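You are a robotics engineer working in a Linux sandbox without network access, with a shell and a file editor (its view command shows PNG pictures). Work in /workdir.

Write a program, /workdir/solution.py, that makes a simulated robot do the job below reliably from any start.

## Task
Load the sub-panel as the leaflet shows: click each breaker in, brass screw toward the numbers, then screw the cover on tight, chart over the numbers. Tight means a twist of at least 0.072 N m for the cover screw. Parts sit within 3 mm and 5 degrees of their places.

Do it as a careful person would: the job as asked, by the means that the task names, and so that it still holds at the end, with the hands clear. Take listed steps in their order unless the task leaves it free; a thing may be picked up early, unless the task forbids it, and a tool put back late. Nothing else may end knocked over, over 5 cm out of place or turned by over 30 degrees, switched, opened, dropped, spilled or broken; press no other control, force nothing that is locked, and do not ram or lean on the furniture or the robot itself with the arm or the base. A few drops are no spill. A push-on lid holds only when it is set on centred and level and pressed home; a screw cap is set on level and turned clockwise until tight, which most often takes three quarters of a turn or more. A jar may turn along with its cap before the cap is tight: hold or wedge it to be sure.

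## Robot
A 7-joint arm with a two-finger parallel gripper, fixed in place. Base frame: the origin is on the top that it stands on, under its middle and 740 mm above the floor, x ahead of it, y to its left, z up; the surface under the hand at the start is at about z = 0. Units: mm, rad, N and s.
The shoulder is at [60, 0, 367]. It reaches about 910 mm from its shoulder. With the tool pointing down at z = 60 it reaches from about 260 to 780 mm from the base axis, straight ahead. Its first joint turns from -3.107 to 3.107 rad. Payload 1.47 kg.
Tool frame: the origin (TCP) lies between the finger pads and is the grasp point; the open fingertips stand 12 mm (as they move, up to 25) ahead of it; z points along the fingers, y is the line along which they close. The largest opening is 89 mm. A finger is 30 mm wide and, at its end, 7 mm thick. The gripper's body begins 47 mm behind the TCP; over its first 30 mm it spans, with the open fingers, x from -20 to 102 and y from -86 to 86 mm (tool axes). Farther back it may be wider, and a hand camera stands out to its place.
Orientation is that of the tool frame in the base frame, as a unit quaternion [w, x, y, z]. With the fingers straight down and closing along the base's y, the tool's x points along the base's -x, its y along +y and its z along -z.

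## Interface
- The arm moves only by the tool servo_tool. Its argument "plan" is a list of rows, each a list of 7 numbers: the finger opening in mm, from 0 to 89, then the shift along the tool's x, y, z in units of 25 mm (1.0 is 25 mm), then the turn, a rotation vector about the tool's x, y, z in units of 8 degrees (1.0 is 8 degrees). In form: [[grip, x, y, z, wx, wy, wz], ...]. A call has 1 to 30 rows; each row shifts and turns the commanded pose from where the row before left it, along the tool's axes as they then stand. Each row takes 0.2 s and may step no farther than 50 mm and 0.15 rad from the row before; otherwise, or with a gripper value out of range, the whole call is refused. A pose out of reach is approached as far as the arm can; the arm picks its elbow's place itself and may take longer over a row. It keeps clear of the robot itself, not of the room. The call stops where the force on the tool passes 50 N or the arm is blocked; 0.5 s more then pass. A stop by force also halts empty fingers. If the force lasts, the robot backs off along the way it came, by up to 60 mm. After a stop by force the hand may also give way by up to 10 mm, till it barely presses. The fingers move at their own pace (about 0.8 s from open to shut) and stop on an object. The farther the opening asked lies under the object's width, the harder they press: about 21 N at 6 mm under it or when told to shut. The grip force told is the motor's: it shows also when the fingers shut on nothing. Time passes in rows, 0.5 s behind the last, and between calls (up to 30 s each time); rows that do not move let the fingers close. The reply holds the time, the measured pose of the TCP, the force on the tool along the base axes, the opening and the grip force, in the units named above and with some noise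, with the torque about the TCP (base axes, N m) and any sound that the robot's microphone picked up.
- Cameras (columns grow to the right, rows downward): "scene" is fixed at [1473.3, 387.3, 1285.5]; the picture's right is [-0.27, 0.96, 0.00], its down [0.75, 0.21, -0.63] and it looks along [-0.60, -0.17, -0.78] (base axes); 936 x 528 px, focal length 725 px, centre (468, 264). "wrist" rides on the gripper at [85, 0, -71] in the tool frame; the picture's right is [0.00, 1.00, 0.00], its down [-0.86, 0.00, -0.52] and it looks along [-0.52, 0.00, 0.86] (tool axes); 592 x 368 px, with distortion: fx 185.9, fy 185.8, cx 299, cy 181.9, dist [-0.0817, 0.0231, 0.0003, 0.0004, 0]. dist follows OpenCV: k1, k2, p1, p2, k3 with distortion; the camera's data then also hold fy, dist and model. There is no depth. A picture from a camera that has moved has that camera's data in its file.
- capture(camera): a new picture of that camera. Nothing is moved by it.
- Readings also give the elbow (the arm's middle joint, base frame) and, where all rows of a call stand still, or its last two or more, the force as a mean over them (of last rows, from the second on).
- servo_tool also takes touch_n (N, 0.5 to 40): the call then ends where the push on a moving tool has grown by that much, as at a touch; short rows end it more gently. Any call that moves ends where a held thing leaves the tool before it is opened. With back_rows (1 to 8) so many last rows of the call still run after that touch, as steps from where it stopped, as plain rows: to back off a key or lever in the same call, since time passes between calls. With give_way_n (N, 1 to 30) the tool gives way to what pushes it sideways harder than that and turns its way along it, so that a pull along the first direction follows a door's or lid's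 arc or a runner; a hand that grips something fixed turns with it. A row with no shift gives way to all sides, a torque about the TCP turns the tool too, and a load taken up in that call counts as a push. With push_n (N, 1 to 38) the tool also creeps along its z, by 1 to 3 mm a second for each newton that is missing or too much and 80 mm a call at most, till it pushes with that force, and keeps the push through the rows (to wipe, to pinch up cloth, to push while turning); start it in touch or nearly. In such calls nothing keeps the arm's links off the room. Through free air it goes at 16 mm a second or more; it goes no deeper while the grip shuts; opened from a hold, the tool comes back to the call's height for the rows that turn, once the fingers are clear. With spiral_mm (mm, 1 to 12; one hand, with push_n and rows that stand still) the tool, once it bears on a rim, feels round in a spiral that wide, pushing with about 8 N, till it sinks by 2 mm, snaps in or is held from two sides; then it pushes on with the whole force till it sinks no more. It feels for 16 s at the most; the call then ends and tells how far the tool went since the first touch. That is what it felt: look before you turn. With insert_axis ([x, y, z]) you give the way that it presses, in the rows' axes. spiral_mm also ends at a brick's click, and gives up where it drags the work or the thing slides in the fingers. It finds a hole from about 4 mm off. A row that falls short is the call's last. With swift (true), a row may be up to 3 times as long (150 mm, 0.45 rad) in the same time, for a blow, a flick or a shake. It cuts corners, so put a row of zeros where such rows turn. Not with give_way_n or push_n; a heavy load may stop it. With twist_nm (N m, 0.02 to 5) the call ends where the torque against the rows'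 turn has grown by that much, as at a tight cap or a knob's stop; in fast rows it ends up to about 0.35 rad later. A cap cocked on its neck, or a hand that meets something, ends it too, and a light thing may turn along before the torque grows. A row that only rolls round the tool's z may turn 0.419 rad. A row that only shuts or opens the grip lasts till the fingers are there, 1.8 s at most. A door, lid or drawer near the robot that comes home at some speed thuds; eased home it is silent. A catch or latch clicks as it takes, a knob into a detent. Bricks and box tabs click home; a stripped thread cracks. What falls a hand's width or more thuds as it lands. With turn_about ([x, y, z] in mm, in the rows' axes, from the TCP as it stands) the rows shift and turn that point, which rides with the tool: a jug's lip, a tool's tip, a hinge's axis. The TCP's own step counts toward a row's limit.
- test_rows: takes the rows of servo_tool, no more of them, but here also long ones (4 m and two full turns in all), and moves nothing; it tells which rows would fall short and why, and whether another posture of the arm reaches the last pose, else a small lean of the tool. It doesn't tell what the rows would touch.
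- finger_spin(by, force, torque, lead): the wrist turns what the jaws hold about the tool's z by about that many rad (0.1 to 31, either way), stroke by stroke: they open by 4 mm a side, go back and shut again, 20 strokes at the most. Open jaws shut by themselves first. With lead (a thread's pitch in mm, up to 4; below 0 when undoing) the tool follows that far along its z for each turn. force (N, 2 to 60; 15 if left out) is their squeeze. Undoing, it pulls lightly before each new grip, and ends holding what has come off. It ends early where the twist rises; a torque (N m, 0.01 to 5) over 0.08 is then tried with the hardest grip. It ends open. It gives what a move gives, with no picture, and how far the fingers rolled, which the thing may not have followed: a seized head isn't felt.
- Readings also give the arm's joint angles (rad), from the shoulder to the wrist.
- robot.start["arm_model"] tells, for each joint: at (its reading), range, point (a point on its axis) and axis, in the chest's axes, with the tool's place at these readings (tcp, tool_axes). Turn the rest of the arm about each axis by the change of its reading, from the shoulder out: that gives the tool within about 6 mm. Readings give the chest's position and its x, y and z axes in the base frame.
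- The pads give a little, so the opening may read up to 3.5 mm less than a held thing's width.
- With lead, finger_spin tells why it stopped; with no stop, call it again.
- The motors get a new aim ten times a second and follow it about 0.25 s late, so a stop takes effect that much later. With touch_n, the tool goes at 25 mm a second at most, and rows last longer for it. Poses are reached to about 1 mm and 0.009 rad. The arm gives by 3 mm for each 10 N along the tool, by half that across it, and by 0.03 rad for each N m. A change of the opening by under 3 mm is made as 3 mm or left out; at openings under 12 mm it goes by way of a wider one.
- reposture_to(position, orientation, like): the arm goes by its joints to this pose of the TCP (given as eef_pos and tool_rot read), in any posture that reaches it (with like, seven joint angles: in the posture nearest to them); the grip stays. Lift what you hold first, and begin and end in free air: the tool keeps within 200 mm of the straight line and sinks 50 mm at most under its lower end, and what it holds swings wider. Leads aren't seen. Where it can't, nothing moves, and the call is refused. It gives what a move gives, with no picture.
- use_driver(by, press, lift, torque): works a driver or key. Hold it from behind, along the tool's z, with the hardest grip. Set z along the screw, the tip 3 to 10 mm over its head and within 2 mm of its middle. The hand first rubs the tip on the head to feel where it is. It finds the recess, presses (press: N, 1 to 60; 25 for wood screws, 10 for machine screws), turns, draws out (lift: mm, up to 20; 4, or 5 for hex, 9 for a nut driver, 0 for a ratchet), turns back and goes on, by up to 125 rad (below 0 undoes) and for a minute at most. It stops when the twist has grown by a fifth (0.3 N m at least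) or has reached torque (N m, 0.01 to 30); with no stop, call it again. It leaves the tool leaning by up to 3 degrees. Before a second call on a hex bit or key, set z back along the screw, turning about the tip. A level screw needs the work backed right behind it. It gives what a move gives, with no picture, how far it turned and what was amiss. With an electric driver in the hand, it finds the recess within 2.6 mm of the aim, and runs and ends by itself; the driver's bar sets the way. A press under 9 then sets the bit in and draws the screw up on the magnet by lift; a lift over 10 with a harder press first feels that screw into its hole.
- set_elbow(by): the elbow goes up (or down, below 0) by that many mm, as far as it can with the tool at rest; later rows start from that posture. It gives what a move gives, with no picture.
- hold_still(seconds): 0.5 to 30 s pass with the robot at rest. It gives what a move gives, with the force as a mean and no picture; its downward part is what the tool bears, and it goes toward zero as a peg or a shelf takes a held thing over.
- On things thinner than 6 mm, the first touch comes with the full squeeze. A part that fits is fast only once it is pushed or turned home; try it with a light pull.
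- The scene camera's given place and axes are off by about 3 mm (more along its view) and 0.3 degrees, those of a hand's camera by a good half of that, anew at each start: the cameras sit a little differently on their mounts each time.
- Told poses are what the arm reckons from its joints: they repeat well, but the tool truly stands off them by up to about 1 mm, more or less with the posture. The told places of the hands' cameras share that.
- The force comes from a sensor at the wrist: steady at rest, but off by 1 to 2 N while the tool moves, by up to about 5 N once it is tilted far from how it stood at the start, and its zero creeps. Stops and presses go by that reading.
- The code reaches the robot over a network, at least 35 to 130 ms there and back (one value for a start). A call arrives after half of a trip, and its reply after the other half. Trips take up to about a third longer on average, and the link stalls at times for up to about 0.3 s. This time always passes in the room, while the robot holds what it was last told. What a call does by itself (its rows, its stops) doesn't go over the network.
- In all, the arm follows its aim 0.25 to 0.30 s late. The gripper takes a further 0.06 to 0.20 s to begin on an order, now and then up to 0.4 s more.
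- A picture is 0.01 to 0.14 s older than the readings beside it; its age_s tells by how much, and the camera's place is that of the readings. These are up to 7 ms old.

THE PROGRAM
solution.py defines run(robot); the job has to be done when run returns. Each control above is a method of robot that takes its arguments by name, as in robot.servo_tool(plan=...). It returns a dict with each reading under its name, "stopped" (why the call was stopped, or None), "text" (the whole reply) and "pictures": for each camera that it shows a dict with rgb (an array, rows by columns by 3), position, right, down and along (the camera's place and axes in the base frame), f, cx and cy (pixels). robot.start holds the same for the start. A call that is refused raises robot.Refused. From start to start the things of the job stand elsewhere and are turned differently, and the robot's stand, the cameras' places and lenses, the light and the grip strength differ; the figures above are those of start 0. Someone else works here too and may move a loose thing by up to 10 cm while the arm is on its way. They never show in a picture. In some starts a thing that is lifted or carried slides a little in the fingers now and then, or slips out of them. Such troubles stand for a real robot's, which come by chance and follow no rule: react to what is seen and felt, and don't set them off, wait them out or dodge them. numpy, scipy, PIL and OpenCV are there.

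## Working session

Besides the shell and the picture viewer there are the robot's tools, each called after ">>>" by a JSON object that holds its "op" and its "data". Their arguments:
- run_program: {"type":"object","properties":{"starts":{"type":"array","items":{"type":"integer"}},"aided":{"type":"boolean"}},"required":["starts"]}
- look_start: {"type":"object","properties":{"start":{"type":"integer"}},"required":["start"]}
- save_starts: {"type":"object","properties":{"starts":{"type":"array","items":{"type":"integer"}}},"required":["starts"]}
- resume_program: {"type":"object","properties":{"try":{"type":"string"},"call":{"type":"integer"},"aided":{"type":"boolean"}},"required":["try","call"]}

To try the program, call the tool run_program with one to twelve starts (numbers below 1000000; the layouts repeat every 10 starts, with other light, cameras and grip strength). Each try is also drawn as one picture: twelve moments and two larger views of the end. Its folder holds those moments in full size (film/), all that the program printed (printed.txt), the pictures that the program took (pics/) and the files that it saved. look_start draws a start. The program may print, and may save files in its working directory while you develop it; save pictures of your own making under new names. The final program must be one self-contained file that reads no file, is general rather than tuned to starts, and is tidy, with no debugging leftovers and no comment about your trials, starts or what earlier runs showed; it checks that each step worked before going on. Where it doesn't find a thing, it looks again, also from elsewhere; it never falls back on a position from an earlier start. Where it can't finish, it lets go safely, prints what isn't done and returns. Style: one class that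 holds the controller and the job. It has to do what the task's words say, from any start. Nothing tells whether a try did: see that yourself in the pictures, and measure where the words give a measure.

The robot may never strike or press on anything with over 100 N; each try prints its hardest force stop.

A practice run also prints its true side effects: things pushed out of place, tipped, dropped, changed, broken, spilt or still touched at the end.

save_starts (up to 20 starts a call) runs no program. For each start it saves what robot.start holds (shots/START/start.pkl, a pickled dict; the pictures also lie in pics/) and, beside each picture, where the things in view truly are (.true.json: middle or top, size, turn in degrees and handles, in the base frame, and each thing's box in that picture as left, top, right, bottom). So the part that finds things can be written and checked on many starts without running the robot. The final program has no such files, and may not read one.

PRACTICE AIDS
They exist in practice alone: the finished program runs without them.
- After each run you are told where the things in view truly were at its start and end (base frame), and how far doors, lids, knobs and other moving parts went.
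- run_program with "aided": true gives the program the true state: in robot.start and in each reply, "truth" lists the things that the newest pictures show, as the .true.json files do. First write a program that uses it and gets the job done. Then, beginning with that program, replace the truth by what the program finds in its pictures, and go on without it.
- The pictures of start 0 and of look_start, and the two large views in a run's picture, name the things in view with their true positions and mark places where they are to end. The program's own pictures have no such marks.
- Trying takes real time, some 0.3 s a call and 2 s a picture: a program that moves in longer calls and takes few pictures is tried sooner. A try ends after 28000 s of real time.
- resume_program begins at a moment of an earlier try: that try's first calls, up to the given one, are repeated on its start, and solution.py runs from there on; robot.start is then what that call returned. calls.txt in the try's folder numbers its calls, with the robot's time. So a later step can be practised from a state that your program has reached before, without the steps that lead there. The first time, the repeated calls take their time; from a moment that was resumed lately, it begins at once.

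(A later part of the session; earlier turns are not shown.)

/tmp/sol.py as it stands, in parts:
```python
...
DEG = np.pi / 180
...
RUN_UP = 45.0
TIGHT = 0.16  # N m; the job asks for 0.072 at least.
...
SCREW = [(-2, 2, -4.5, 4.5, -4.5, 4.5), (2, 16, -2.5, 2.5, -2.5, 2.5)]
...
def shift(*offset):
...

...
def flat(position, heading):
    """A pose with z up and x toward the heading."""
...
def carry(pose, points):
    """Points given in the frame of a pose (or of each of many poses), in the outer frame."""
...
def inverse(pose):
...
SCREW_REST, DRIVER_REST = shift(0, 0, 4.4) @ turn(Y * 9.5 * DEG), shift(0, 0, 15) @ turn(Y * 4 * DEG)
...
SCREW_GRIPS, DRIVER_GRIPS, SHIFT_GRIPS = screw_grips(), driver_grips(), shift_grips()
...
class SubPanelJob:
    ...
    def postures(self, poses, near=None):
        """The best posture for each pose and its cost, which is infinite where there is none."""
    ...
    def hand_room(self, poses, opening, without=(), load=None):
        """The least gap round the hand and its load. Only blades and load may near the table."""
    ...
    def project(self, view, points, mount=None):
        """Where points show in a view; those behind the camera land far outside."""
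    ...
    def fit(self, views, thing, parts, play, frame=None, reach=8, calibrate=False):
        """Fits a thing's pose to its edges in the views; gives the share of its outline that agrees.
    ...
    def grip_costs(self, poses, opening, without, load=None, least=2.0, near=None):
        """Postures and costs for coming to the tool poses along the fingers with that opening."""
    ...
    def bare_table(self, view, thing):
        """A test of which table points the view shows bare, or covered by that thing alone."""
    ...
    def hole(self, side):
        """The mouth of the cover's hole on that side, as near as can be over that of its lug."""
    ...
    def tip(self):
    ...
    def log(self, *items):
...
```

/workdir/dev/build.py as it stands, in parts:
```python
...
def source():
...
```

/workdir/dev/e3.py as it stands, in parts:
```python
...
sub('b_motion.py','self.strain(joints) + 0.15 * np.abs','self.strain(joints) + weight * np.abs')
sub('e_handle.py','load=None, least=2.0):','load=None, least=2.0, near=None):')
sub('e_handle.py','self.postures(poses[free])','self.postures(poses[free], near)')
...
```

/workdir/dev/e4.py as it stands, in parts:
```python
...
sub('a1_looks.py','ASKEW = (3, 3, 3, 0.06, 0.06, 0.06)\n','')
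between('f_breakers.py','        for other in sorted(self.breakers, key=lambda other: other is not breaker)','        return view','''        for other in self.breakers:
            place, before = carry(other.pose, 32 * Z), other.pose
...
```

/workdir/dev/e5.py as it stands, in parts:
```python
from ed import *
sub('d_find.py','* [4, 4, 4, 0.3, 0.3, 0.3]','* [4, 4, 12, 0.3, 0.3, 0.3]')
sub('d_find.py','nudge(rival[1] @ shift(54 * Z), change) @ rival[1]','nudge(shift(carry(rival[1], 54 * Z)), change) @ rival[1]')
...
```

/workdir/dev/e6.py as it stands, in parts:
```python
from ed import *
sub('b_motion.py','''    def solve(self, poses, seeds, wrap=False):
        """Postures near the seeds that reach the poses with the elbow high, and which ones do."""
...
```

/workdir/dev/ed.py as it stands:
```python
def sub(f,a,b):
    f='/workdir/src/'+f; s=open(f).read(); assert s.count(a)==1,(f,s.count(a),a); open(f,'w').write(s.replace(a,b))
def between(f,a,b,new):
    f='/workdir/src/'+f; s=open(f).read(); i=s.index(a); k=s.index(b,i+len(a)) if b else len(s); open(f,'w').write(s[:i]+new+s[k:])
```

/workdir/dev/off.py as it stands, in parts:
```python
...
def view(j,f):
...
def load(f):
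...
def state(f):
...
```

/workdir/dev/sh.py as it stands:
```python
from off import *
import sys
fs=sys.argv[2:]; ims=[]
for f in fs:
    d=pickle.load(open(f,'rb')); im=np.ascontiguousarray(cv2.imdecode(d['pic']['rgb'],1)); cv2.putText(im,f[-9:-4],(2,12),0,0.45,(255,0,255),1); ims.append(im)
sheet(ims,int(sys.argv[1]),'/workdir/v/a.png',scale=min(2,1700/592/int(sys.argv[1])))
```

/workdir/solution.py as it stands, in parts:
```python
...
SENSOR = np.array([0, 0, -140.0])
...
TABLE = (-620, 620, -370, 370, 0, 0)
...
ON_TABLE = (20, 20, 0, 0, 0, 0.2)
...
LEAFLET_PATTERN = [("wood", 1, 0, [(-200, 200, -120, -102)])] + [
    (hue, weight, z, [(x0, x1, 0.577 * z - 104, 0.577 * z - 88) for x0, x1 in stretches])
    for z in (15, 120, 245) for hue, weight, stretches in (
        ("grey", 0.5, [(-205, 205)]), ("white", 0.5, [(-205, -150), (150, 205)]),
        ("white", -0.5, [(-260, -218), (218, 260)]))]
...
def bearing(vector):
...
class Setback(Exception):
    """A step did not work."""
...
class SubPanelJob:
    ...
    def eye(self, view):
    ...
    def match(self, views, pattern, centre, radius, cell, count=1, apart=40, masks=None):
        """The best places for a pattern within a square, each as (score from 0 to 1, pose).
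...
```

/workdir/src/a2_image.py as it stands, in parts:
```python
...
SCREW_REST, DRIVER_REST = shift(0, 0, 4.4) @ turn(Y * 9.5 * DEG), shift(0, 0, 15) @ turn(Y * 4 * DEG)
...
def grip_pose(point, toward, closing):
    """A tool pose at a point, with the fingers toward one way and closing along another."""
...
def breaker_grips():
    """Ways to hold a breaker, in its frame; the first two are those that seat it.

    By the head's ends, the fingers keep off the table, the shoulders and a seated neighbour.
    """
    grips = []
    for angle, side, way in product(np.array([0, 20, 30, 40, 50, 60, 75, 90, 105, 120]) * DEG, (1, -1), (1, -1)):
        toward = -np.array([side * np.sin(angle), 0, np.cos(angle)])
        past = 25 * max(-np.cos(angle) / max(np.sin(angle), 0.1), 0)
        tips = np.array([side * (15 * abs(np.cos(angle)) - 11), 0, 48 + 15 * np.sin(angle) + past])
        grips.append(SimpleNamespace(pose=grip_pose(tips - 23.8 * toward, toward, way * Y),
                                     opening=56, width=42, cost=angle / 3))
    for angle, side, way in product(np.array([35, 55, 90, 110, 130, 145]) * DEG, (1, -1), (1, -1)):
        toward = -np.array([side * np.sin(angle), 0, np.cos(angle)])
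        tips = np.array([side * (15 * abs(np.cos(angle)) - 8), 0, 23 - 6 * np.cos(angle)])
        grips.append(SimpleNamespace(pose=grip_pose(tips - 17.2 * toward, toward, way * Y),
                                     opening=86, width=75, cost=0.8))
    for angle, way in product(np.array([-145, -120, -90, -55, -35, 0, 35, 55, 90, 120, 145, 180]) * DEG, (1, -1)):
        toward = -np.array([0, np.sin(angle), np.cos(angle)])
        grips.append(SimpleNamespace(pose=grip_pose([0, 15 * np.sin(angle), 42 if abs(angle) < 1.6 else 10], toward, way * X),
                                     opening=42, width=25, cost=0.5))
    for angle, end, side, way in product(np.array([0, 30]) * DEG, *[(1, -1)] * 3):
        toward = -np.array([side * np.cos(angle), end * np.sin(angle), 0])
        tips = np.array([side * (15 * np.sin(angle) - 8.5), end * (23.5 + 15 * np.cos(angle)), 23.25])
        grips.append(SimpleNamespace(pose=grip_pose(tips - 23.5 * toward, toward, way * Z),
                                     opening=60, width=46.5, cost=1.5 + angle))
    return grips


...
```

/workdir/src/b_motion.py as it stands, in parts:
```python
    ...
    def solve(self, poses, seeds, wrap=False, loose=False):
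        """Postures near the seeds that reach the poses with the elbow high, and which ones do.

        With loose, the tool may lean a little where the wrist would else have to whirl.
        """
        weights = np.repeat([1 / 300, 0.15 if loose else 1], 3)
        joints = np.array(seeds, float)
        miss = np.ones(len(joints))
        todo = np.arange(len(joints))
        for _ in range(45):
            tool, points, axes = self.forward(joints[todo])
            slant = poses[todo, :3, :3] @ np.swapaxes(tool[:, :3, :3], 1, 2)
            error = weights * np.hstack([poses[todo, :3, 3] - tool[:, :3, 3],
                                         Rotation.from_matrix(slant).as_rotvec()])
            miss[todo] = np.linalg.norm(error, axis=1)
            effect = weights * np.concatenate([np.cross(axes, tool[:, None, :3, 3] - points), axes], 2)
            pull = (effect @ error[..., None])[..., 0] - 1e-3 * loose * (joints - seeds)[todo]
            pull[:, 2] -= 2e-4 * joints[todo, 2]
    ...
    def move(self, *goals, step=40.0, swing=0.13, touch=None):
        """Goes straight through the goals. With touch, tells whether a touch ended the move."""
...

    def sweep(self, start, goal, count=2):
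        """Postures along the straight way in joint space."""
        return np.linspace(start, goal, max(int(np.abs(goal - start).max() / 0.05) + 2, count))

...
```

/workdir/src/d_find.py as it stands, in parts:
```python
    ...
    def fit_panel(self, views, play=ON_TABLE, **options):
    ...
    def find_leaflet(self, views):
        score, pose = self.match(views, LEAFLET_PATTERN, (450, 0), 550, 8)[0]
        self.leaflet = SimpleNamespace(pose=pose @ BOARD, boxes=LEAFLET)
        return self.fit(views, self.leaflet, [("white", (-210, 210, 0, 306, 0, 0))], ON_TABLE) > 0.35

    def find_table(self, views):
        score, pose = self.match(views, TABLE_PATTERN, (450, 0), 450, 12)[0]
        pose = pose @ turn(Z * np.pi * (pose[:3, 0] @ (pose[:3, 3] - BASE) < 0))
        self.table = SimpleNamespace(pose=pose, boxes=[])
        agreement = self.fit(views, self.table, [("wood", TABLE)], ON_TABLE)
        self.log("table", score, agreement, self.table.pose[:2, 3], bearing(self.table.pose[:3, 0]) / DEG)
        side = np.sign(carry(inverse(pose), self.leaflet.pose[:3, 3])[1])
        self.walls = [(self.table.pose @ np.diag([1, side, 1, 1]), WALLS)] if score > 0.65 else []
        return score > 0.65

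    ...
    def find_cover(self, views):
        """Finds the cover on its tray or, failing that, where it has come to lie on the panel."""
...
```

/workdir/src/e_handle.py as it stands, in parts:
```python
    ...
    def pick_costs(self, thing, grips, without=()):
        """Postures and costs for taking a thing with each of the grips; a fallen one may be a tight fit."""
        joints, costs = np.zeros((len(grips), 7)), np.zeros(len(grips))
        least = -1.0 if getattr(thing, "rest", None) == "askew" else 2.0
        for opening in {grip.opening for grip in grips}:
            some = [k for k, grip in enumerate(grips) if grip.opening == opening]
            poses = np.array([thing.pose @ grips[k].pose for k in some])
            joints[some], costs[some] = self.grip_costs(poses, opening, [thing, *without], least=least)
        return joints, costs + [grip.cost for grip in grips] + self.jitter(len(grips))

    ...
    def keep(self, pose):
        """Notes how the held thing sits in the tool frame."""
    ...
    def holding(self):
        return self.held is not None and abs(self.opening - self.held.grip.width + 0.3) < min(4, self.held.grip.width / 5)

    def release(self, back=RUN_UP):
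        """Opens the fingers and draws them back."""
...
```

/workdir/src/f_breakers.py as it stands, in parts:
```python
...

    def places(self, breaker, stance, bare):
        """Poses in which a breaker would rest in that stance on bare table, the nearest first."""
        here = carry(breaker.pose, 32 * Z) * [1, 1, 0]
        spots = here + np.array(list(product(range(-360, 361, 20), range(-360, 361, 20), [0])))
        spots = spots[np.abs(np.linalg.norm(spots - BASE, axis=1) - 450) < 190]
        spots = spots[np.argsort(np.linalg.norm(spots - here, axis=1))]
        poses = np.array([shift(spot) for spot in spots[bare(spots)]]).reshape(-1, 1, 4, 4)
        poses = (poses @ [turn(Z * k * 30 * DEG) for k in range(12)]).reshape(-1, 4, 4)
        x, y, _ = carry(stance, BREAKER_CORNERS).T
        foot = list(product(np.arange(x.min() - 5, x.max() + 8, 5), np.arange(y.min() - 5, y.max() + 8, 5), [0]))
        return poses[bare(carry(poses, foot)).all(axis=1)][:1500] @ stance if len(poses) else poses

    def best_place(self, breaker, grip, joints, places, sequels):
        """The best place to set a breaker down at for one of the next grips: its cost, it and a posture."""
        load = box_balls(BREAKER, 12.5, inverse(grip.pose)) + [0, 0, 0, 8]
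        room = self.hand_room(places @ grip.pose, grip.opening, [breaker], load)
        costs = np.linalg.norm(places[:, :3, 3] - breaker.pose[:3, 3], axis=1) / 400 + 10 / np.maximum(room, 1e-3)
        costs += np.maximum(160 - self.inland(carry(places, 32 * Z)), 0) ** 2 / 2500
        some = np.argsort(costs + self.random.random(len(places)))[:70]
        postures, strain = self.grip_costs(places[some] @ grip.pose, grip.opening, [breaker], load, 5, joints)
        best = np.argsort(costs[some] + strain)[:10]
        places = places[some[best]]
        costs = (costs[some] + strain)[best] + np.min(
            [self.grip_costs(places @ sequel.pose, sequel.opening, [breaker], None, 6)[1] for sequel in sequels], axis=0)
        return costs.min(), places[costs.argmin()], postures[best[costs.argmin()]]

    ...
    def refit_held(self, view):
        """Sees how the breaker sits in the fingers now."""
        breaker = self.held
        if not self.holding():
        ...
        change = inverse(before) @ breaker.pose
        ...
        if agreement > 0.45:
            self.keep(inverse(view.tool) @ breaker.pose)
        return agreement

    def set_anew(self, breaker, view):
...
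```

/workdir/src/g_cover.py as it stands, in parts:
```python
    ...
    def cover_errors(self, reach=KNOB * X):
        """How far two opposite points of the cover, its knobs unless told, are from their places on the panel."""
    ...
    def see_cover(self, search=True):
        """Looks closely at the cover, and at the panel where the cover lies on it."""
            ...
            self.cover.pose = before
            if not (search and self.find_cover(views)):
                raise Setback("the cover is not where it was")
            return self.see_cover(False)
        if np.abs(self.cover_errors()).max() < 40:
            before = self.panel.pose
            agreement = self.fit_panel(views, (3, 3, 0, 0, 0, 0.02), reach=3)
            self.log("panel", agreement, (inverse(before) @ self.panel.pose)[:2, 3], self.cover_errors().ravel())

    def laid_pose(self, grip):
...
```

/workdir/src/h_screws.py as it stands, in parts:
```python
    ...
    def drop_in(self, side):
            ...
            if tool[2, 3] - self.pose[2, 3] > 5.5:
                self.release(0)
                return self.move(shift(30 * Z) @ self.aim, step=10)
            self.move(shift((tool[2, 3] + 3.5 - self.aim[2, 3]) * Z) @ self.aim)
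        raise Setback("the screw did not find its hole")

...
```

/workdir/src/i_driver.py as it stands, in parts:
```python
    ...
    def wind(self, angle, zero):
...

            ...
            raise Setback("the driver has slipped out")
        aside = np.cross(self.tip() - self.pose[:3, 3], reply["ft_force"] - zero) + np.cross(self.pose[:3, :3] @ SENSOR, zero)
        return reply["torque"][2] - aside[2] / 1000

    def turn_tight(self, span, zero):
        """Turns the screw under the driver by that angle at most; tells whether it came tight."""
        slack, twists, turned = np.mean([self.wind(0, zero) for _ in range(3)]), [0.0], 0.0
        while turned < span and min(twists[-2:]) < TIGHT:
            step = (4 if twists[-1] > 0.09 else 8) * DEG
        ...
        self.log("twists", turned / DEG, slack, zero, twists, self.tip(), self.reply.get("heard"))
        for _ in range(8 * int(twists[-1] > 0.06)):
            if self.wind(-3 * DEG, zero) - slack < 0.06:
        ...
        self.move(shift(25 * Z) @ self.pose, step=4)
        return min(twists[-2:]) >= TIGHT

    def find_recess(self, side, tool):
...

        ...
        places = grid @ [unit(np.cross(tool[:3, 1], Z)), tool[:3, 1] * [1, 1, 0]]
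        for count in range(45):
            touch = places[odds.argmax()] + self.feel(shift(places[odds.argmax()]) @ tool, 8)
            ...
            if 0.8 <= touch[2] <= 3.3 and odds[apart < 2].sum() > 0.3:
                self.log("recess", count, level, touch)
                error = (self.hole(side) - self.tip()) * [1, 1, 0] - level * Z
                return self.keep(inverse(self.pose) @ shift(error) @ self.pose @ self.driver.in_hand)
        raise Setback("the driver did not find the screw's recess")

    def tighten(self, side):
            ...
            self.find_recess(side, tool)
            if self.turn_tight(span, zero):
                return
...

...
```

```bash
cd /workdir/dev; R=../runs; ./py sh.py 3 $R/047_start91/v0036.pkl $R/047_start91/v0046.pkl $R/047_start91/v0080.pkl $R/047_start91/v0092.pkl $R/046_start89/v0074.pkl $R/046_start89/v0085.pkl; sed -n 46,50p $R/047_start91/trace.txt | cut -c1-230;  sed -n 92,96p $R/047_start91/trace.txt | cut -c1-230
cat > /tmp/e.py <<'E'
from off import *
j,v=load('/workdir/runs/047_start90/v0682.pkl')
s=SimpleNamespace(pose=flat([402.5,79.5,0],7.06*DEG)@SCREW_REST,boxes=SCREW)
print(carry(inverse(j.panel.pose),s.pose[:3,3]))
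for k,g in enumerate(SCREW_GRIPS):
    P=(s.pose@g.pose)[None]
    room=np.min([j.hand_room(P @ shift(-back * Z), g.opening, [s]) for back in (0, 22, RUN_UP)])
    print(k,g.width,g.pose[:3,2],round(room,1),j.grip_costs(P,g.opening,[s],least=-1.5)[1], j.postures(P)[1])
E
./py /tmp/e.py
```

```text
46 capture {'camera': 'wrist'} q [0]
47 servo_tool {'plan': (1, [0.4, 0.0, 0.9], 0.0)} t=91.2 eef_pos=[319.3, -242.8, 98.2] ft_force=[0.5, 1.2, 0.4] torque=[-0.29, 0.03, 0.05] opening=41.9 q [-1.68  0.93  0.7   1.87 -0.01  1.4  -2.5 ]
48 servo_tool {'plan': (2, [-12.8, 0.0, 7.7], 0.0), 'touch_n': 4} t=92.4 eef_pos=[319.8, -243.1, 83.4] ft_force=[1.0, 1.5, 0.4] torque=[-0.32, 0.07, 0.12] opening=41.9 q [-1.66  0.97  0.68  1.86 -0.02  1.38 -2.5 ]
49 servo_tool {'plan': (10, [-12.8, 0.0, 7.7], 0.0), 'touch_n': 2.5} t=93.9 eef_pos=[319.7, -243.2, 79.8] ft_force=[0.5, 1.0, 1.7] torque=[-0.21, 0.03, 0.1] opening=41.9 stopped=stopped in row 4: the force on the tool changed by a
50 hold_still {'seconds': 0.5} t=95.0 eef_pos=[319.7, -243.2, 79.8] ft_force=[0.6, 1.1, 1.5] torque=[-0.2, 0.03, 0.1] opening=41.9 q [-1.66  0.98  0.68  1.85 -0.03  1.38 -2.5 ]
92 capture {'camera': 'wrist'} q [0]
93 servo_tool {'plan': (1, [0.4, -0.0, 0.9], 0.0)} t=166.3 eef_pos=[374.6, -221.2, 97.0] ft_force=[-0.8, 2.3, -1.4] torque=[-0.17, -0.04, 0.29] opening=41.9 q [ 0.01  0.97 -0.5   1.61 -0.02  1.59  2.64]
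94 servo_tool {'plan': (2, [-12.9, -0.0, 7.7], 0.0), 'touch_n': 4} t=167.5 eef_pos=[374.3, -221.4, 82.3] ft_force=[-1.1, 2.2, 0.3] torque=[-0.18, 0.0, 0.3] opening=41.9 q [-0.02  1.   -0.47  1.6  -0.03  1.58  2.66]
95 servo_tool {'plan': (10, [-12.9, -0.0, 7.7], 0.0), 'touch_n': 2.5} t=168.6 eef_pos=[374.4, -221.4, 82.4] ft_force=[-1.3, 2.7, -0.1] torque=[-0.21, 0.01, 0.36] opening=41.9 stopped=stopped in row 2: the force on the tool changed
96 hold_still {'seconds': 0.5} t=169.7 eef_pos=[374.4, -221.4, 82.3] ft_force=[-1.5, 2.9, -0.3] torque=[-0.19, 0.01, 0.35] opening=41.9 q [-0.02  1.   -0.47  1.6  -0.03  1.58  2.66]
[-149.97  136.86    4.4 ]
0 9 [ 0.17  0.   -0.99] -1.3 [12.65] [1.81]
1 9 [-0.7   0.   -0.71] -20.7 [inf] [2.21]
2 9 [-0.7   0.   -0.71] -20.7 [inf] [0.7]
3 9 [-0.45  0.   -0.89] -7.8 [inf] [2.04]
4 9 [-0.45  0.   -0.89] -14.4 [inf] [0.53]
5 9 [-0.15  0.   -0.99] -7.3 [inf] [1.79]
6 9 [-0.15  0.   -0.99] -7.3 [inf] [0.39]
7 9 [ 0.17  0.   -0.99] -6.7 [inf] [1.9]
8 9 [ 0.17  0.   -0.99] -6.7 [inf] [0.64]
9 9 [ 0.46  0.   -0.89] -3.7 [inf] [1.8]
10 9 [ 0.46  0.   -0.89] -3.7 [inf] [0.42]
11 9 [ 0.71  0.   -0.7 ] 5.8 [inf] [1.96]
12 9 [ 0.71  0.   -0.7 ] 5.8 [inf] [0.62]
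13 9 [ 0.89  0.   -0.45] -15.8 [inf] [2.35]
14 9 [ 0.89  0.   -0.45] -10.2 [inf] [3.71]
15 18.5 [ 0.1   0.81 -0.58] -20.7 [inf] [1.39]
16 18.5 [ 0.1   0.81 -0.58] -20.7 [inf] [0.69]
17 18.5 [ 0.13  0.59 -0.8 ] -7.4 [inf] [1.27]
18 18.5 [ 0.13  0.59 -0.8 ] -7.4 [inf] [0.56]
19 18.5 [ 0.16  0.31 -0.94] -9.0 [inf] [1.24]
20 18.5 [ 0.16  0.31 -0.94] -9.0 [inf] [0.77]
21 18.5 [ 0.17  0.   -0.99] -8.9 [inf] [0.87]
22 18.5 [ 0.17  0.   -0.99] -8.9 [inf] [0.49]
23 18.5 [ 0.16 -0.31 -0.94] -8.1 [inf] [0.76]
24 18.5 [ 0.16 -0.31 -0.94] -8.1 [inf] [0.66]
25 18.5 [ 0.13 -0.59 -0.8 ] -1.9 [inf] [0.61]
26 18.5 [ 0.13 -0.59 -0.8 ] -1.9 [inf] [0.88]
27 18.5 [ 0.1  -0.81 -0.58] -15.8 [inf] [0.72]
28 18.5 [ 0.1  -0.81 -0.58] 1.5 [3.59] [1.3]
```

View /workdir/v/a.png

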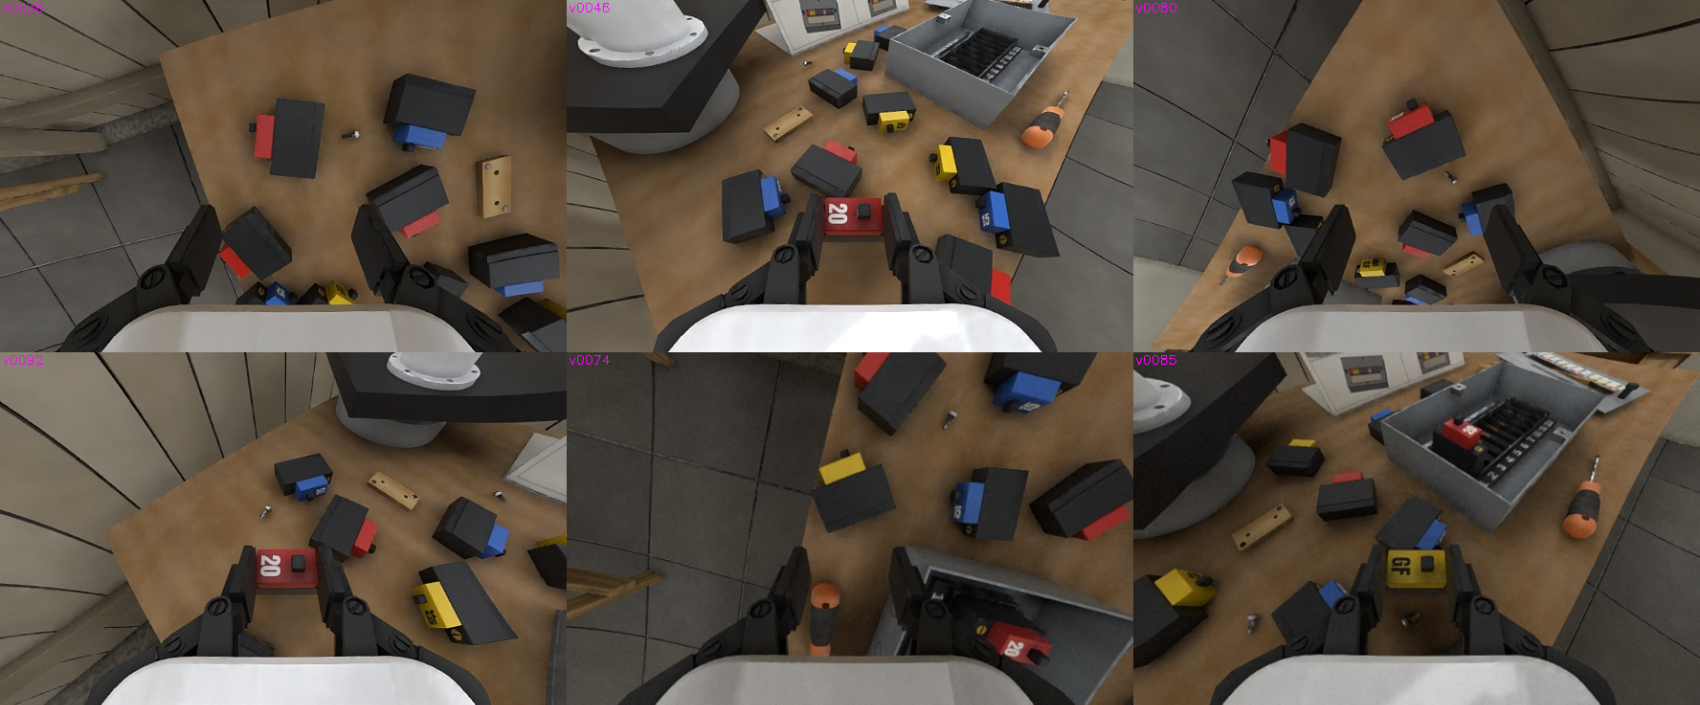

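```bash
cd /workdir/dev; cat > /tmp/e.py <<'E'
from off import *
for f in ['047_start91/v0046','047_start91/v0092','047_start92/v0350','046_start89/v0085']:
    j,v=load(f'/workdir/runs/{f}.pkl')
    P=v.tool@j.held.in_hand
    c=carry(P,36.5*Z)
    print(f,'est centre',c,'z axis',P[:3,2])
    for t in j.truth:
        m=[t[k] for k in t if k in('middle','top','middle_mm','position','pos')]
        print('   ',{k:t[k] for k in t if k not in('box','handles')}) if any(isinstance(x,(list,tuple)) and len(x)==3 and np.linalg.norm(np.array(x,float)[:2]-c[:2])<110 for x in t.values()) else None
E
./py /tmp/e.py | cut -c1-220
```

```text
047_start91/v0046 est centre [ 319.19 -226.64   61.89] z axis [ 0. -0.  1.]
    {'name': 'twenty amp breaker', 'centre': [320.0, -226.0, 55.0], 'size': [25.0, 75.0, 73.0], 'yaw': -90.0, 'tilt': 0, 'foot_top_z': [19.0, 92.0]}
    {'name': 'twenty amp breaker', 'centre': [294.0, -142.0, 12.0], 'size': [25.0, 75.0, 73.0], 'yaw': -121.0, 'tilt': 90, 'foot_top_z': [0.0, 25.0]}
047_start91/v0092 est centre [ 358.43 -220.94   61.3 ] z axis [ 0.   -0.01  1.  ]
    {'name': 'twenty amp breaker', 'centre': [359.0, -220.0, 60.0], 'size': [25.0, 75.0, 73.0], 'yaw': 0.0, 'tilt': 1, 'foot_top_z': [23.0, 97.0]}
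    {'name': 'twenty amp breaker', 'centre': [294.0, -142.0, 12.0], 'size': [25.0, 75.0, 73.0], 'yaw': -121.0, 'tilt': 90, 'foot_top_z': [0.0, 25.0]}
    {'name': 'twenty amp breaker', 'centre': [434.0, -279.0, 12.0], 'size': [25.0, 75.0, 73.0], 'yaw': 157.0, 'tilt': 90, 'foot_top_z': [0.0, 25.0]}
    {'name': 'cover screw', 'centre': [260.0, -249.0, 3.0], 'size': [9.0, 9.0, 18.0], 'yaw': -99.0, 'tilt': 80, 'foot_top_z': [-4.0, 11.0]}
047_start92/v0350 est centre [ 112.27 -337.14   60.95] z axis [ 0. -0.  1.]
    {'name': 'fifteen amp breaker', 'centre': [109.0, -330.0, 58.0], 'size': [25.0, 75.0, 73.0], 'yaw': -37.0, 'tilt': 13, 'foot_top_z': [16.0, 100.0]}
046_start89/v0085 est centre [ 398.56 -167.94   62.33] z axis [ 0. -0.  1.]
    {'name': 'ground fault breaker', 'centre': [398.0, -167.0, 56.0], 'size': [25.0, 75.0, 73.0], 'yaw': -90.0, 'tilt': 0, 'foot_top_z': [19.0, 93.0]}
    {'name': 'fifteen amp breaker', 'centre': [305.0, -200.0, 12.0], 'size': [25.0, 75.0, 73.0], 'yaw': -133.0, 'tilt': 90, 'foot_top_z': [0.0, 25.0]}
    {'name': 'twenty amp breaker', 'centre': [431.0, -264.0, 12.0], 'size': [25.0, 75.0, 73.0], 'yaw': 112.0, 'tilt': 90, 'foot_top_z': [0.0, 25.0]}
    {'name': 'fifteen amp breaker', 'centre': [398.0, -104.0, 12.0], 'size': [25.0, 75.0, 73.0], 'yaw': 147.0, 'tilt': 90, 'foot_top_z': [0.0, 25.0]}
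    {'name': 'cover screw', 'centre': [391.0, -201.0, 4.0], 'size': [9.0, 9.0, 18.0], 'yaw': 32.0, 'tilt': 79, 'foot_top_z': [-3.0, 10.0]}
```

```bash
cd /workdir/dev; cat > /tmp/e.py <<'E'
from off import *
j,v=load('/workdir/runs/046_start89/v0074.pkl')
b=min(j.breakers,key=lambda b:np.linalg.norm(carry(b.pose,32*Z)[:2]-[518,-191]))
print(b.colour,carry(b.pose,32*Z),[ (t['name'],t['centre']) for t in j.truth if 'screw' in t['name']])
bare=j.bare_table(v,b)
g=np.dstack([*np.meshgrid(np.arange(370,415,2.),np.arange(-220,-180,2.)),np.zeros((20,23))])
for r in bare(g): print(''.join('.' if x else '#' for x in r))
print(j.project(v,np.array([[391,-201,4.]])))
j2,v2=load('/workdir/runs/046_start89/v0085.pkl'); P=v2.tool@j2.held.in_hand; print(P)
E
./py /tmp/e.py | cut -c1-220
```

```text
yellow [ 518.39 -187.07   12.2 ] [('cover screw', [391.0, -201.0, 4.0]), ('cross screwdriver', [659.0, -26.0, 15.0])]
.......................
.......................
.......................
.......................
.......................
...########............
...########............
...##########..........
...##########..........
...############........
...############........
...############........
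....###.#######........
.........######........
..........#####........
.......................
.......................
.......................
.......................
.......................
[[398.36  70.69]]
[[   0.      1.      0.    398.41]
 [  -1.      0.     -0.   -167.88]
 [  -0.     -0.      1.     25.83]
 [   0.      0.      0.      1.  ]]
```

```bash
cd /workdir/dev; cat > /tmp/e.py <<'E'
from off import *
import re
real,false=[],[]
for d in sorted(glob.glob('/workdir/runs/036_*')+glob.glob('/workdir/runs/046_*')+glob.glob('/workdir/runs/047_*')):
    L=open(d+'/log.txt').read()
    cks={int(s):int(n) for n,s in re.findall(r'CHECKPOINT (\d+) stage (\d+)',L)}
    st=[s for s in cks if s>=16]
    if not st: continue
    j=state(f'{d}/ck_{cks[max(st)]}.pkl')
    for m in re.finditer(r'twists (\S+) \S+ \[[^\]]*\] \[([^\]]*)\] \[([^\]]*)\]',L):
        tw=np.array(m[2].split(),float); tip=np.array(m[3].split(),float)
        h=min((j.hole(s) for s in (1,-1)),key=lambda h:np.linalg.norm(h-tip))
        (real if min(tw[-2:])>=0.155 else false).append((round(tip[2]-h[2],2),round(np.linalg.norm((tip-h)[:2]),1),tw.max(),d[-2:]))
print(sorted(float(r[0]) for r in real)); print(sorted(float(r[1]) for r in real)); print([tuple(map(float,f)) for f in sorted(false)])
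E
./py /tmp/e.py
```

```text
[0.37, 0.43, 0.55, 0.56, 0.56, 0.6, 0.6, 0.6, 0.64, 0.69, 0.7, 0.71, 0.72, 0.74, 0.75, 0.75, 0.77, 0.81, 0.81, 0.82, 0.82, 0.84, 0.84, 0.85, 0.85, 0.85, 0.85, 0.85, 0.86, 0.86, 0.88, 0.9, 0.9, 0.9, 0.91, 0.92, 0.93, 0.94, 0.94, 0.94, 0.95, 0.95, 0.96, 0.97, 0.98, 0.99, 1.0, 1.03, 1.03, 1.04, 1.07, 1.08, 1.1, 1.11, 1.14, 1.17, 1.21, 1.32]
[0.3, 0.9, 1.0, 1.0, 1.1, 1.2, 1.3, 1.3, 1.3, 1.3, 1.3, 1.3, 1.4, 1.5, 1.5, 1.7, 1.7, 1.7, 1.7, 1.8, 1.8, 1.8, 1.8, 1.9, 1.9, 1.9, 2.0, 2.1, 2.1, 2.2, 2.2, 2.2, 2.2, 2.3, 2.3, 2.4, 2.4, 2.4, 2.4, 2.5, 2.6, 2.7, 2.7, 2.8, 2.8, 2.9, 2.9, 3.0, 3.0, 3.1, 3.1, 3.4, 3.5, 3.6, 3.7, 3.9, 4.1, 5.7]
[(-9.26, 0.9, 0.12, 99.0), (-1.33, 2.9, 0.01, 84.0), (-1.0, 2.0, 0.12, 90.0), (-0.73, 2.8, 0.16, 84.0), (-0.66, 1.5, 0.01, 96.0), (-0.62, 3.7, 0.04, 88.0), (-0.31, 3.4, 0.06, 73.0), (-0.26, 3.9, 0.04, 99.0), (-0.12, 4.4, 0.08, 78.0), (1.08, 5.0, 0.03, 78.0)]
```

```bash
cd /workdir/dev; cat > /tmp/ed1.py <<'E'
import sys; sys.path.insert(0,'/workdir/dev')
from ed import *
sub('e_handle.py','''        """Postures and costs for taking a thing with each of the grips; a fallen one may be a tight fit."""
''','''        """Postures and costs for taking a thing with each of the grips.

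        A tighter fit will do for a thing that has fallen askew, and after setbacks.
        """
''')
sub('e_handle.py','''== "askew" else 2.0
''','''== "askew" else max(2.0 - self.tries, -1.0)
''')
sub('i_driver.py','''    def turn_tight(self, span, zero):
        """Turns the screw under the driver by that angle at most; tells whether it came tight."""
''','''    def turn_tight(self, span, zero, face):
        """Turns the screw under the driver by that angle at most; tells whether it came tight.

        A tip that sinks to the height of the cover's face has slid off the screw.
        """
''')
sub('i_driver.py','while turned < span and min(twists[-2:]) < TIGHT:','while turned < span and min(twists[-2:]) < TIGHT and self.tip()[2] > face:')
sub('i_driver.py','''        for _ in range(8 * int(twists[-1] > 0.06)):''','''        tight = min(twists[-2:]) >= TIGHT and self.tip()[2] > face
        for _ in range(8 * int(twists[-1] > 0.06)):''')
sub('i_driver.py','        return min(twists[-2:]) >= TIGHT\n','        return tight\n')
sub('i_driver.py','self.turn_tight(span, zero):','self.turn_tight(span, zero, self.hole(side)[2]):')
E
python3 /tmp/ed1.py; grep -n "self.log\|def log\|checkpoint" ../src/*.py | cut -c1-110 | wc -l; grep -n "#" ../src/*.py | grep -v "# ---" | cut -c1-170; awk 'length>120' ../src/*.py | wc -l;  awk 'length>125' ../src/*.py | cut -c1-60
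```

```text
46
../src/a1_looks.py:2:# How things look. Parts are painted boxes for edge fits; patterns are for finding (see match).
../src/a1_looks.py:53:# Where the hand goes to see the table: distance from the robot, bearing and lean in degrees.
../src/a2_image.py:69:# A breaker's frame in that of its pattern, for each way that it can rest; the leaflet's likewise.
../src/a2_image.py:175:# Offsets at which a hole or a recess is felt for, the nearest first.
../src/a_head.py:18:# The robot: its first joint's axis, the camera in the tool frame, and its own stand.
../src/a_head.py:27:TIGHT = 0.16  # N m; the job asks for 0.072 at least.
../src/a_head.py:29:# Table frame: x along it, away from the robot. Walls stand behind the robot and the leaflet.
../src/a_head.py:33:# Panel frame: x from slot 1 to slot 10, the numbers on the -y side, z up from the table.
../src/a_head.py:43:# Breaker frame: as the panel's when seated, from the middle of its foot. Body, head, toggle.
../src/a_head.py:46:# Cover frame: as the panel's when screwed on, from the middle of its upper face.
../src/a_head.py:51:# Leaflet frame: x along the board's lower edge, y up the leaning board, z out of its face.
../src/a_head.py:54:# Screw frame: x toward the tip, from the middle of the head.
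../src/a_head.py:57:# Driver frame: x toward the tip, from the middle of the handle, which is a little oval.
../src/g_cover.py:110:        self.load[:, 3] += 15  # The plate sags and sways.
../src/i_driver.py:11:        self.driver.pose = self.driver.pose @ shift(14 * (eye[0] - 33) / eye[2] * X)  # The bands show on the handle's top.
9
        grips.append(SimpleNamespace(pose=grip_pose([0, 15 *
        if self.held: self.log("carry", bool(low), rise, len
        self.log("cover", agreement, (inverse(before) @ self
        aside = np.cross(self.tip() - self.pose[:3, 3], repl
```

```bash
cd /workdir/dev; cat > final.py <<'E'
"""Builds the tidy solution.py from src/: strips the development logging."""
import ast,sys
from build import source
def strip(s):
    tree=ast.parse(s); drop=set()
    def is_log(n): return isinstance(n,ast.Expr) and isinstance(n.value,ast.Call) and getattr(n.value.func,'attr','')=='log' and getattr(n.value.func.value,'id','')=='self'
    for n in ast.walk(tree):
        if is_log(n) or isinstance(n,ast.If) and (all(map(is_log,n.body)) or 'checkpoint' in ast.dump(n.test)):
            drop|=set(range(n.lineno,n.end_lineno+1))
        if isinstance(n,ast.FunctionDef) and n.name=='log': drop|=set(range(n.lineno,n.end_lineno+2))
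    return ''.join(l for i,l in enumerate(s.splitlines(True),1) if i not in drop)
def check(s):
    tree=ast.parse(s)
    names=[n.id for n in ast.walk(tree) if isinstance(n,ast.Name) and isinstance(n.ctx,ast.Load)]+[n.attr for n in ast.walk(tree) if isinstance(n,ast.Attribute) and isinstance(n.ctx,ast.Load)]
    for f in ast.walk(tree):
        if isinstance(f,ast.FunctionDef):
            st={n.id for n in ast.walk(f) if isinstance(n,ast.Name) and isinstance(n.ctx,ast.Store)}|{a.arg for a in f.args.args}
            ld={n.id for n in ast.walk(f) if isinstance(n,ast.Name) and isinstance(n.ctx,ast.Load)}
            if st-ld-{'_'}: print('unused in',f.name,st-ld-{'_'})
            if f.name not in names and f.name not in('run','__init__'): print('unused def',f.name)
    top={n.id for m in tree.body if isinstance(m,ast.Assign) for n in ast.walk(m) if isinstance(n,ast.Name) and isinstance(n.ctx,ast.Store)}
    attrs={n.attr for n in ast.walk(tree) if isinstance(n,ast.Attribute) and isinstance(n.ctx,ast.Store)}
    print('unused names',[t for t in top|attrs if t not in names])
    for i,l in enumerate(s.splitlines(),1):
        if len(l)>120: print('long',i,l.strip()[:70])
    print(len(s.splitlines()),'lines')
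s=strip(source()); check(s)
open(sys.argv[1] if len(sys.argv)>1 else '/workdir/solution.py','w').write(s)
E
python3 final.py /tmp/final.py; grep -n "before" /tmp/final.py | cut -c1-150
```

```text
unused in sweep {'self'}
unused in find_leaflet {'score'}
unused in find_table {'agreement'}
unused in places {'self'}
unused in refit_held {'change'}
unused in seat {'before'}
unused in find_recess {'count'}
unused names []
long 305 grips.append(SimpleNamespace(pose=grip_pose([0, 15 * np.sin(angle), 42
long 1252 return self.held is not None and abs(self.opening - self.held.grip.wid
long 1359 [self.grip_costs(places @ sequel.pose, sequel.opening, [breaker], None
long 1773 self.driver.pose = before = flat(self.driver.pose[:3, 3] * [1, 1, 0], 
long 1778 self.driver.pose = self.driver.pose @ shift(14 * (eye[0] - 33) / eye[2
long 1871 aside = np.cross(self.tip() - self.pose[:3, 3], reply["ft_force"] - ze
2010 lines
560:        for before, goal in zip((start, *goals), goals):
561:            plan += self.rows(before, goal, step, swing)
652:        """Heights to rise by before and to sink by after a free swing to the goal, and its ends."""
823:        before, at, after = (fall[np.arange(len(best)), best + k] for k in (-1, 0, 1))
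824:        fine = np.clip((before - after) / np.minimum(before - 2 * at + after, -1e-9) / 2, -1, 1)
1168:            before = thing.pose
1170:            if agreement < 0.6 or np.linalg.norm(thing.pose[:3, 3] - before[:3, 3]) < 2:
1171:                thing.pose = before
1193:            before, reached = self.solve(poses[free] @ shift(-RUN_UP * Z), joints[free])
1194:            reached &= (np.abs(before - joints[free]).max(axis=1) < 0.7) & (self.arm_room(before) > 12)
1196:            strain += 2 * ~self.solve(shift(150 * Z) @ poses[free] @ shift(-RUN_UP * Z), before)[1]
1197:            joints[free] = before
1324:            place, before = carry(other.pose, 32 * Z), other.pose
1326:            plain = self.shown([view], None, carry(before, BREAKER_CORNERS[:16]), [other]) > 0.9
1333:                    other.pose = before
1386:        breaker.pose = before = view.tool @ breaker.in_hand
1390:        change = inverse(before) @ breaker.pose
1454:        before = self.panel.pose
1509:        before = self.cover.pose
1512:            self.cover.pose = before
1517:            before = self.panel.pose
1773:        self.driver.pose = before = flat(self.driver.pose[:3, 3] * [1, 1, 0], bearing(self.driver.pose[:3, 0])) @ DRIVER_REST
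1775:        view = self.look(carry(before, 50 * X), 210, bearing(before[:3, 0]), [self.driver])
```

```bash
cd /workdir/dev; cat > /tmp/ed1.py <<'E'
import sys; sys.path.insert(0,'/workdir/dev')
from ed import *
sub('b_motion.py','''    def sweep(self, start, goal, count=2):''','''    @staticmethod
    def sweep(start, goal, count=2):''')
sub('f_breakers.py','''    def places(self, breaker, stance, bare):''','''    @staticmethod
    def places(breaker, stance, bare):''')
sub('d_find.py','score, pose = self.match(views, LEAFLET_PATTERN','_, pose = self.match(views, LEAFLET_PATTERN')
sub('d_find.py','''        agreement = self.fit(views, self.table, [("wood", TABLE)], ON_TABLE)
        self.log("table", score, agreement, ''','''        self.fit(views, self.table, [("wood", TABLE)], ON_TABLE)
        self.log("table", score, ''')
sub('f_breakers.py','''        breaker.pose = before = view.tool @ breaker.in_hand
''','''        breaker.pose = view.tool @ breaker.in_hand
''')
sub('f_breakers.py','''        change = inverse(before) @ breaker.pose
        self.log("held", agreement, change[:3, 3], Rotation.from_matrix(change[:3, :3]).as_rotvec() / DEG)
''','''        self.log("held", agreement, (inverse(view.tool @ breaker.in_hand) @ breaker.pose)[:3, 3])
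''')
sub('f_breakers.py','''            self.keep(inverse(view.tool) @ breaker.pose)
        return agreement
''','''            self.keep(inverse(view.tool) @ breaker.pose)
''')
sub('f_breakers.py','''        before = self.panel.pose
        agreement = self.fit_panel([view], (3, 3, 0, 0, 0, 0.02), reach=5)
        self.log("panel", agreement, (inverse(before) @ self.panel.pose)[:2, 3])
        if agreement < 0.35:
''','''        if self.fit_panel([view], (3, 3, 0, 0, 0, 0.02), reach=5) < 0.35:
''')
sub('g_cover.py','''            before = self.panel.pose
            agreement = self.fit_panel(views, (3, 3, 0, 0, 0, 0.02), reach=3)
            self.log("panel", agreement, (inverse(before) @ self.panel.pose)[:2, 3], self.cover_errors().ravel())
''','''            self.fit_panel(views, (3, 3, 0, 0, 0, 0.02), reach=3)
            self.log("errors", self.cover_errors().ravel())
''')
sub('g_cover.py','''            if not (search and self.find_cover(views)):
                raise Setback("the cover is not where it was")
            return self.see_cover(False)
        if np.abs(self.cover_errors()).max() < 40:''','''            if not (search and self.find_cover(views)):
                raise Setback("the cover is not where it was")
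            self.see_cover(search=False)
        elif np.abs(self.cover_errors()).max() < 40:''')
sub('h_screws.py','''                self.release(0)
                return self.move(shift(30 * Z) @ self.aim, step=10)
''','''                self.release(0)
                self.move(shift(30 * Z) @ self.aim, step=10)
                return
''')
sub('i_driver.py','for count in range(45):','for _ in range(45):')
sub('i_driver.py','self.log("recess", count, level, touch)','self.log("recess", _, level, touch)')
sub('i_driver.py','''                return self.keep(inverse(self.pose) @ shift(error) @ self.pose @ self.driver.in_hand)
''','''                self.keep(inverse(self.pose) @ shift(error) @ self.pose @ self.driver.in_hand)
                return
''')
sub('a2_image.py','''        grips.append(SimpleNamespace(pose=grip_pose([0, 15 * np.sin(angle), 42 if abs(angle) < 1.6 else 10], toward, way * X),
                                     opening=42, width=25, cost=0.5))
''','''        point = [0, 15 * np.sin(angle), 42 if abs(angle) < 1.6 else 10]
        grips.append(SimpleNamespace(pose=grip_pose(point, toward, way * X), opening=42, width=25, cost=0.5))
''')
sub('e_handle.py','''        return self.held is not None and abs(self.opening - self.held.grip.width + 0.3) < min(4, self.held.grip.width / 5)
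''','''        """Whether the opening still tells of the thing that was taken."""
        width = self.held.grip.width if self.held else 0
        return abs(self.opening - width + 0.3) < min(4, width / 5)
''')
sub('f_breakers.py','''        costs = (costs[some] + strain)[best] + np.min(
            [self.grip_costs(places @ sequel.pose, sequel.opening, [breaker], None, 6)[1] for sequel in sequels], axis=0)
''','''        later = [self.grip_costs(places @ sequel.pose, sequel.opening, [breaker], None, 6)[1] for sequel in sequels]
        costs = (costs[some] + strain)[best] + np.min(later, axis=0)
''')
sub('i_driver.py','''        self.driver.pose = before = flat(self.driver.pose[:3, 3] * [1, 1, 0], bearing(self.driver.pose[:3, 0])) @ DRIVER_REST
''','''        before = flat(self.driver.pose[:3, 3] * [1, 1, 0], bearing(self.driver.pose[:3, 0])) @ DRIVER_REST
        self.driver.pose = before
''')
sub('i_driver.py','''        self.driver.pose = self.driver.pose @ shift(14 * (eye[0] - 33) / eye[2] * X)  # The bands show on the handle's top.
''','''        # The bands show on the handle's top, not at its axis.
        self.driver.pose = self.driver.pose @ shift(14 * (eye[0] - 33) / eye[2] * X)
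''')
sub('i_driver.py','''        aside = np.cross(self.tip() - self.pose[:3, 3], reply["ft_force"] - zero) + np.cross(self.pose[:3, :3] @ SENSOR, zero)
''','''        aside = (np.cross(self.tip() - self.pose[:3, 3], reply["ft_force"] - zero)
                 + np.cross(self.pose[:3, :3] @ SENSOR, zero))
''')
E
python3 /tmp/ed1.py; python3 final.py; cp ../solution.py ../dev/final_v1.py; python3 -c "import ast;ast.parse(open('/workdir/solution.py').read())"; grep -n "log\b\|open(\|print(" ../solution.py
```

```text
unused names []
2014 lines
216:    logs = np.log(cv2.GaussianBlur(rgb, (0, 0), 0.7) + 0.035)
987:            level = cv2.GaussianBlur(np.log(view.rgb.mean(axis=2) + 0.035), (0, 0), 1.0)
1991:                print(f"While withdrawing the hand: {setback}.")
2006:                print(f"Stopped, as {setback}. Not done: {'; '.join(name for name, *_ in steps[count:])}.")
2009:            print("The sub-panel is loaded and its cover is screwed on tight.")
```

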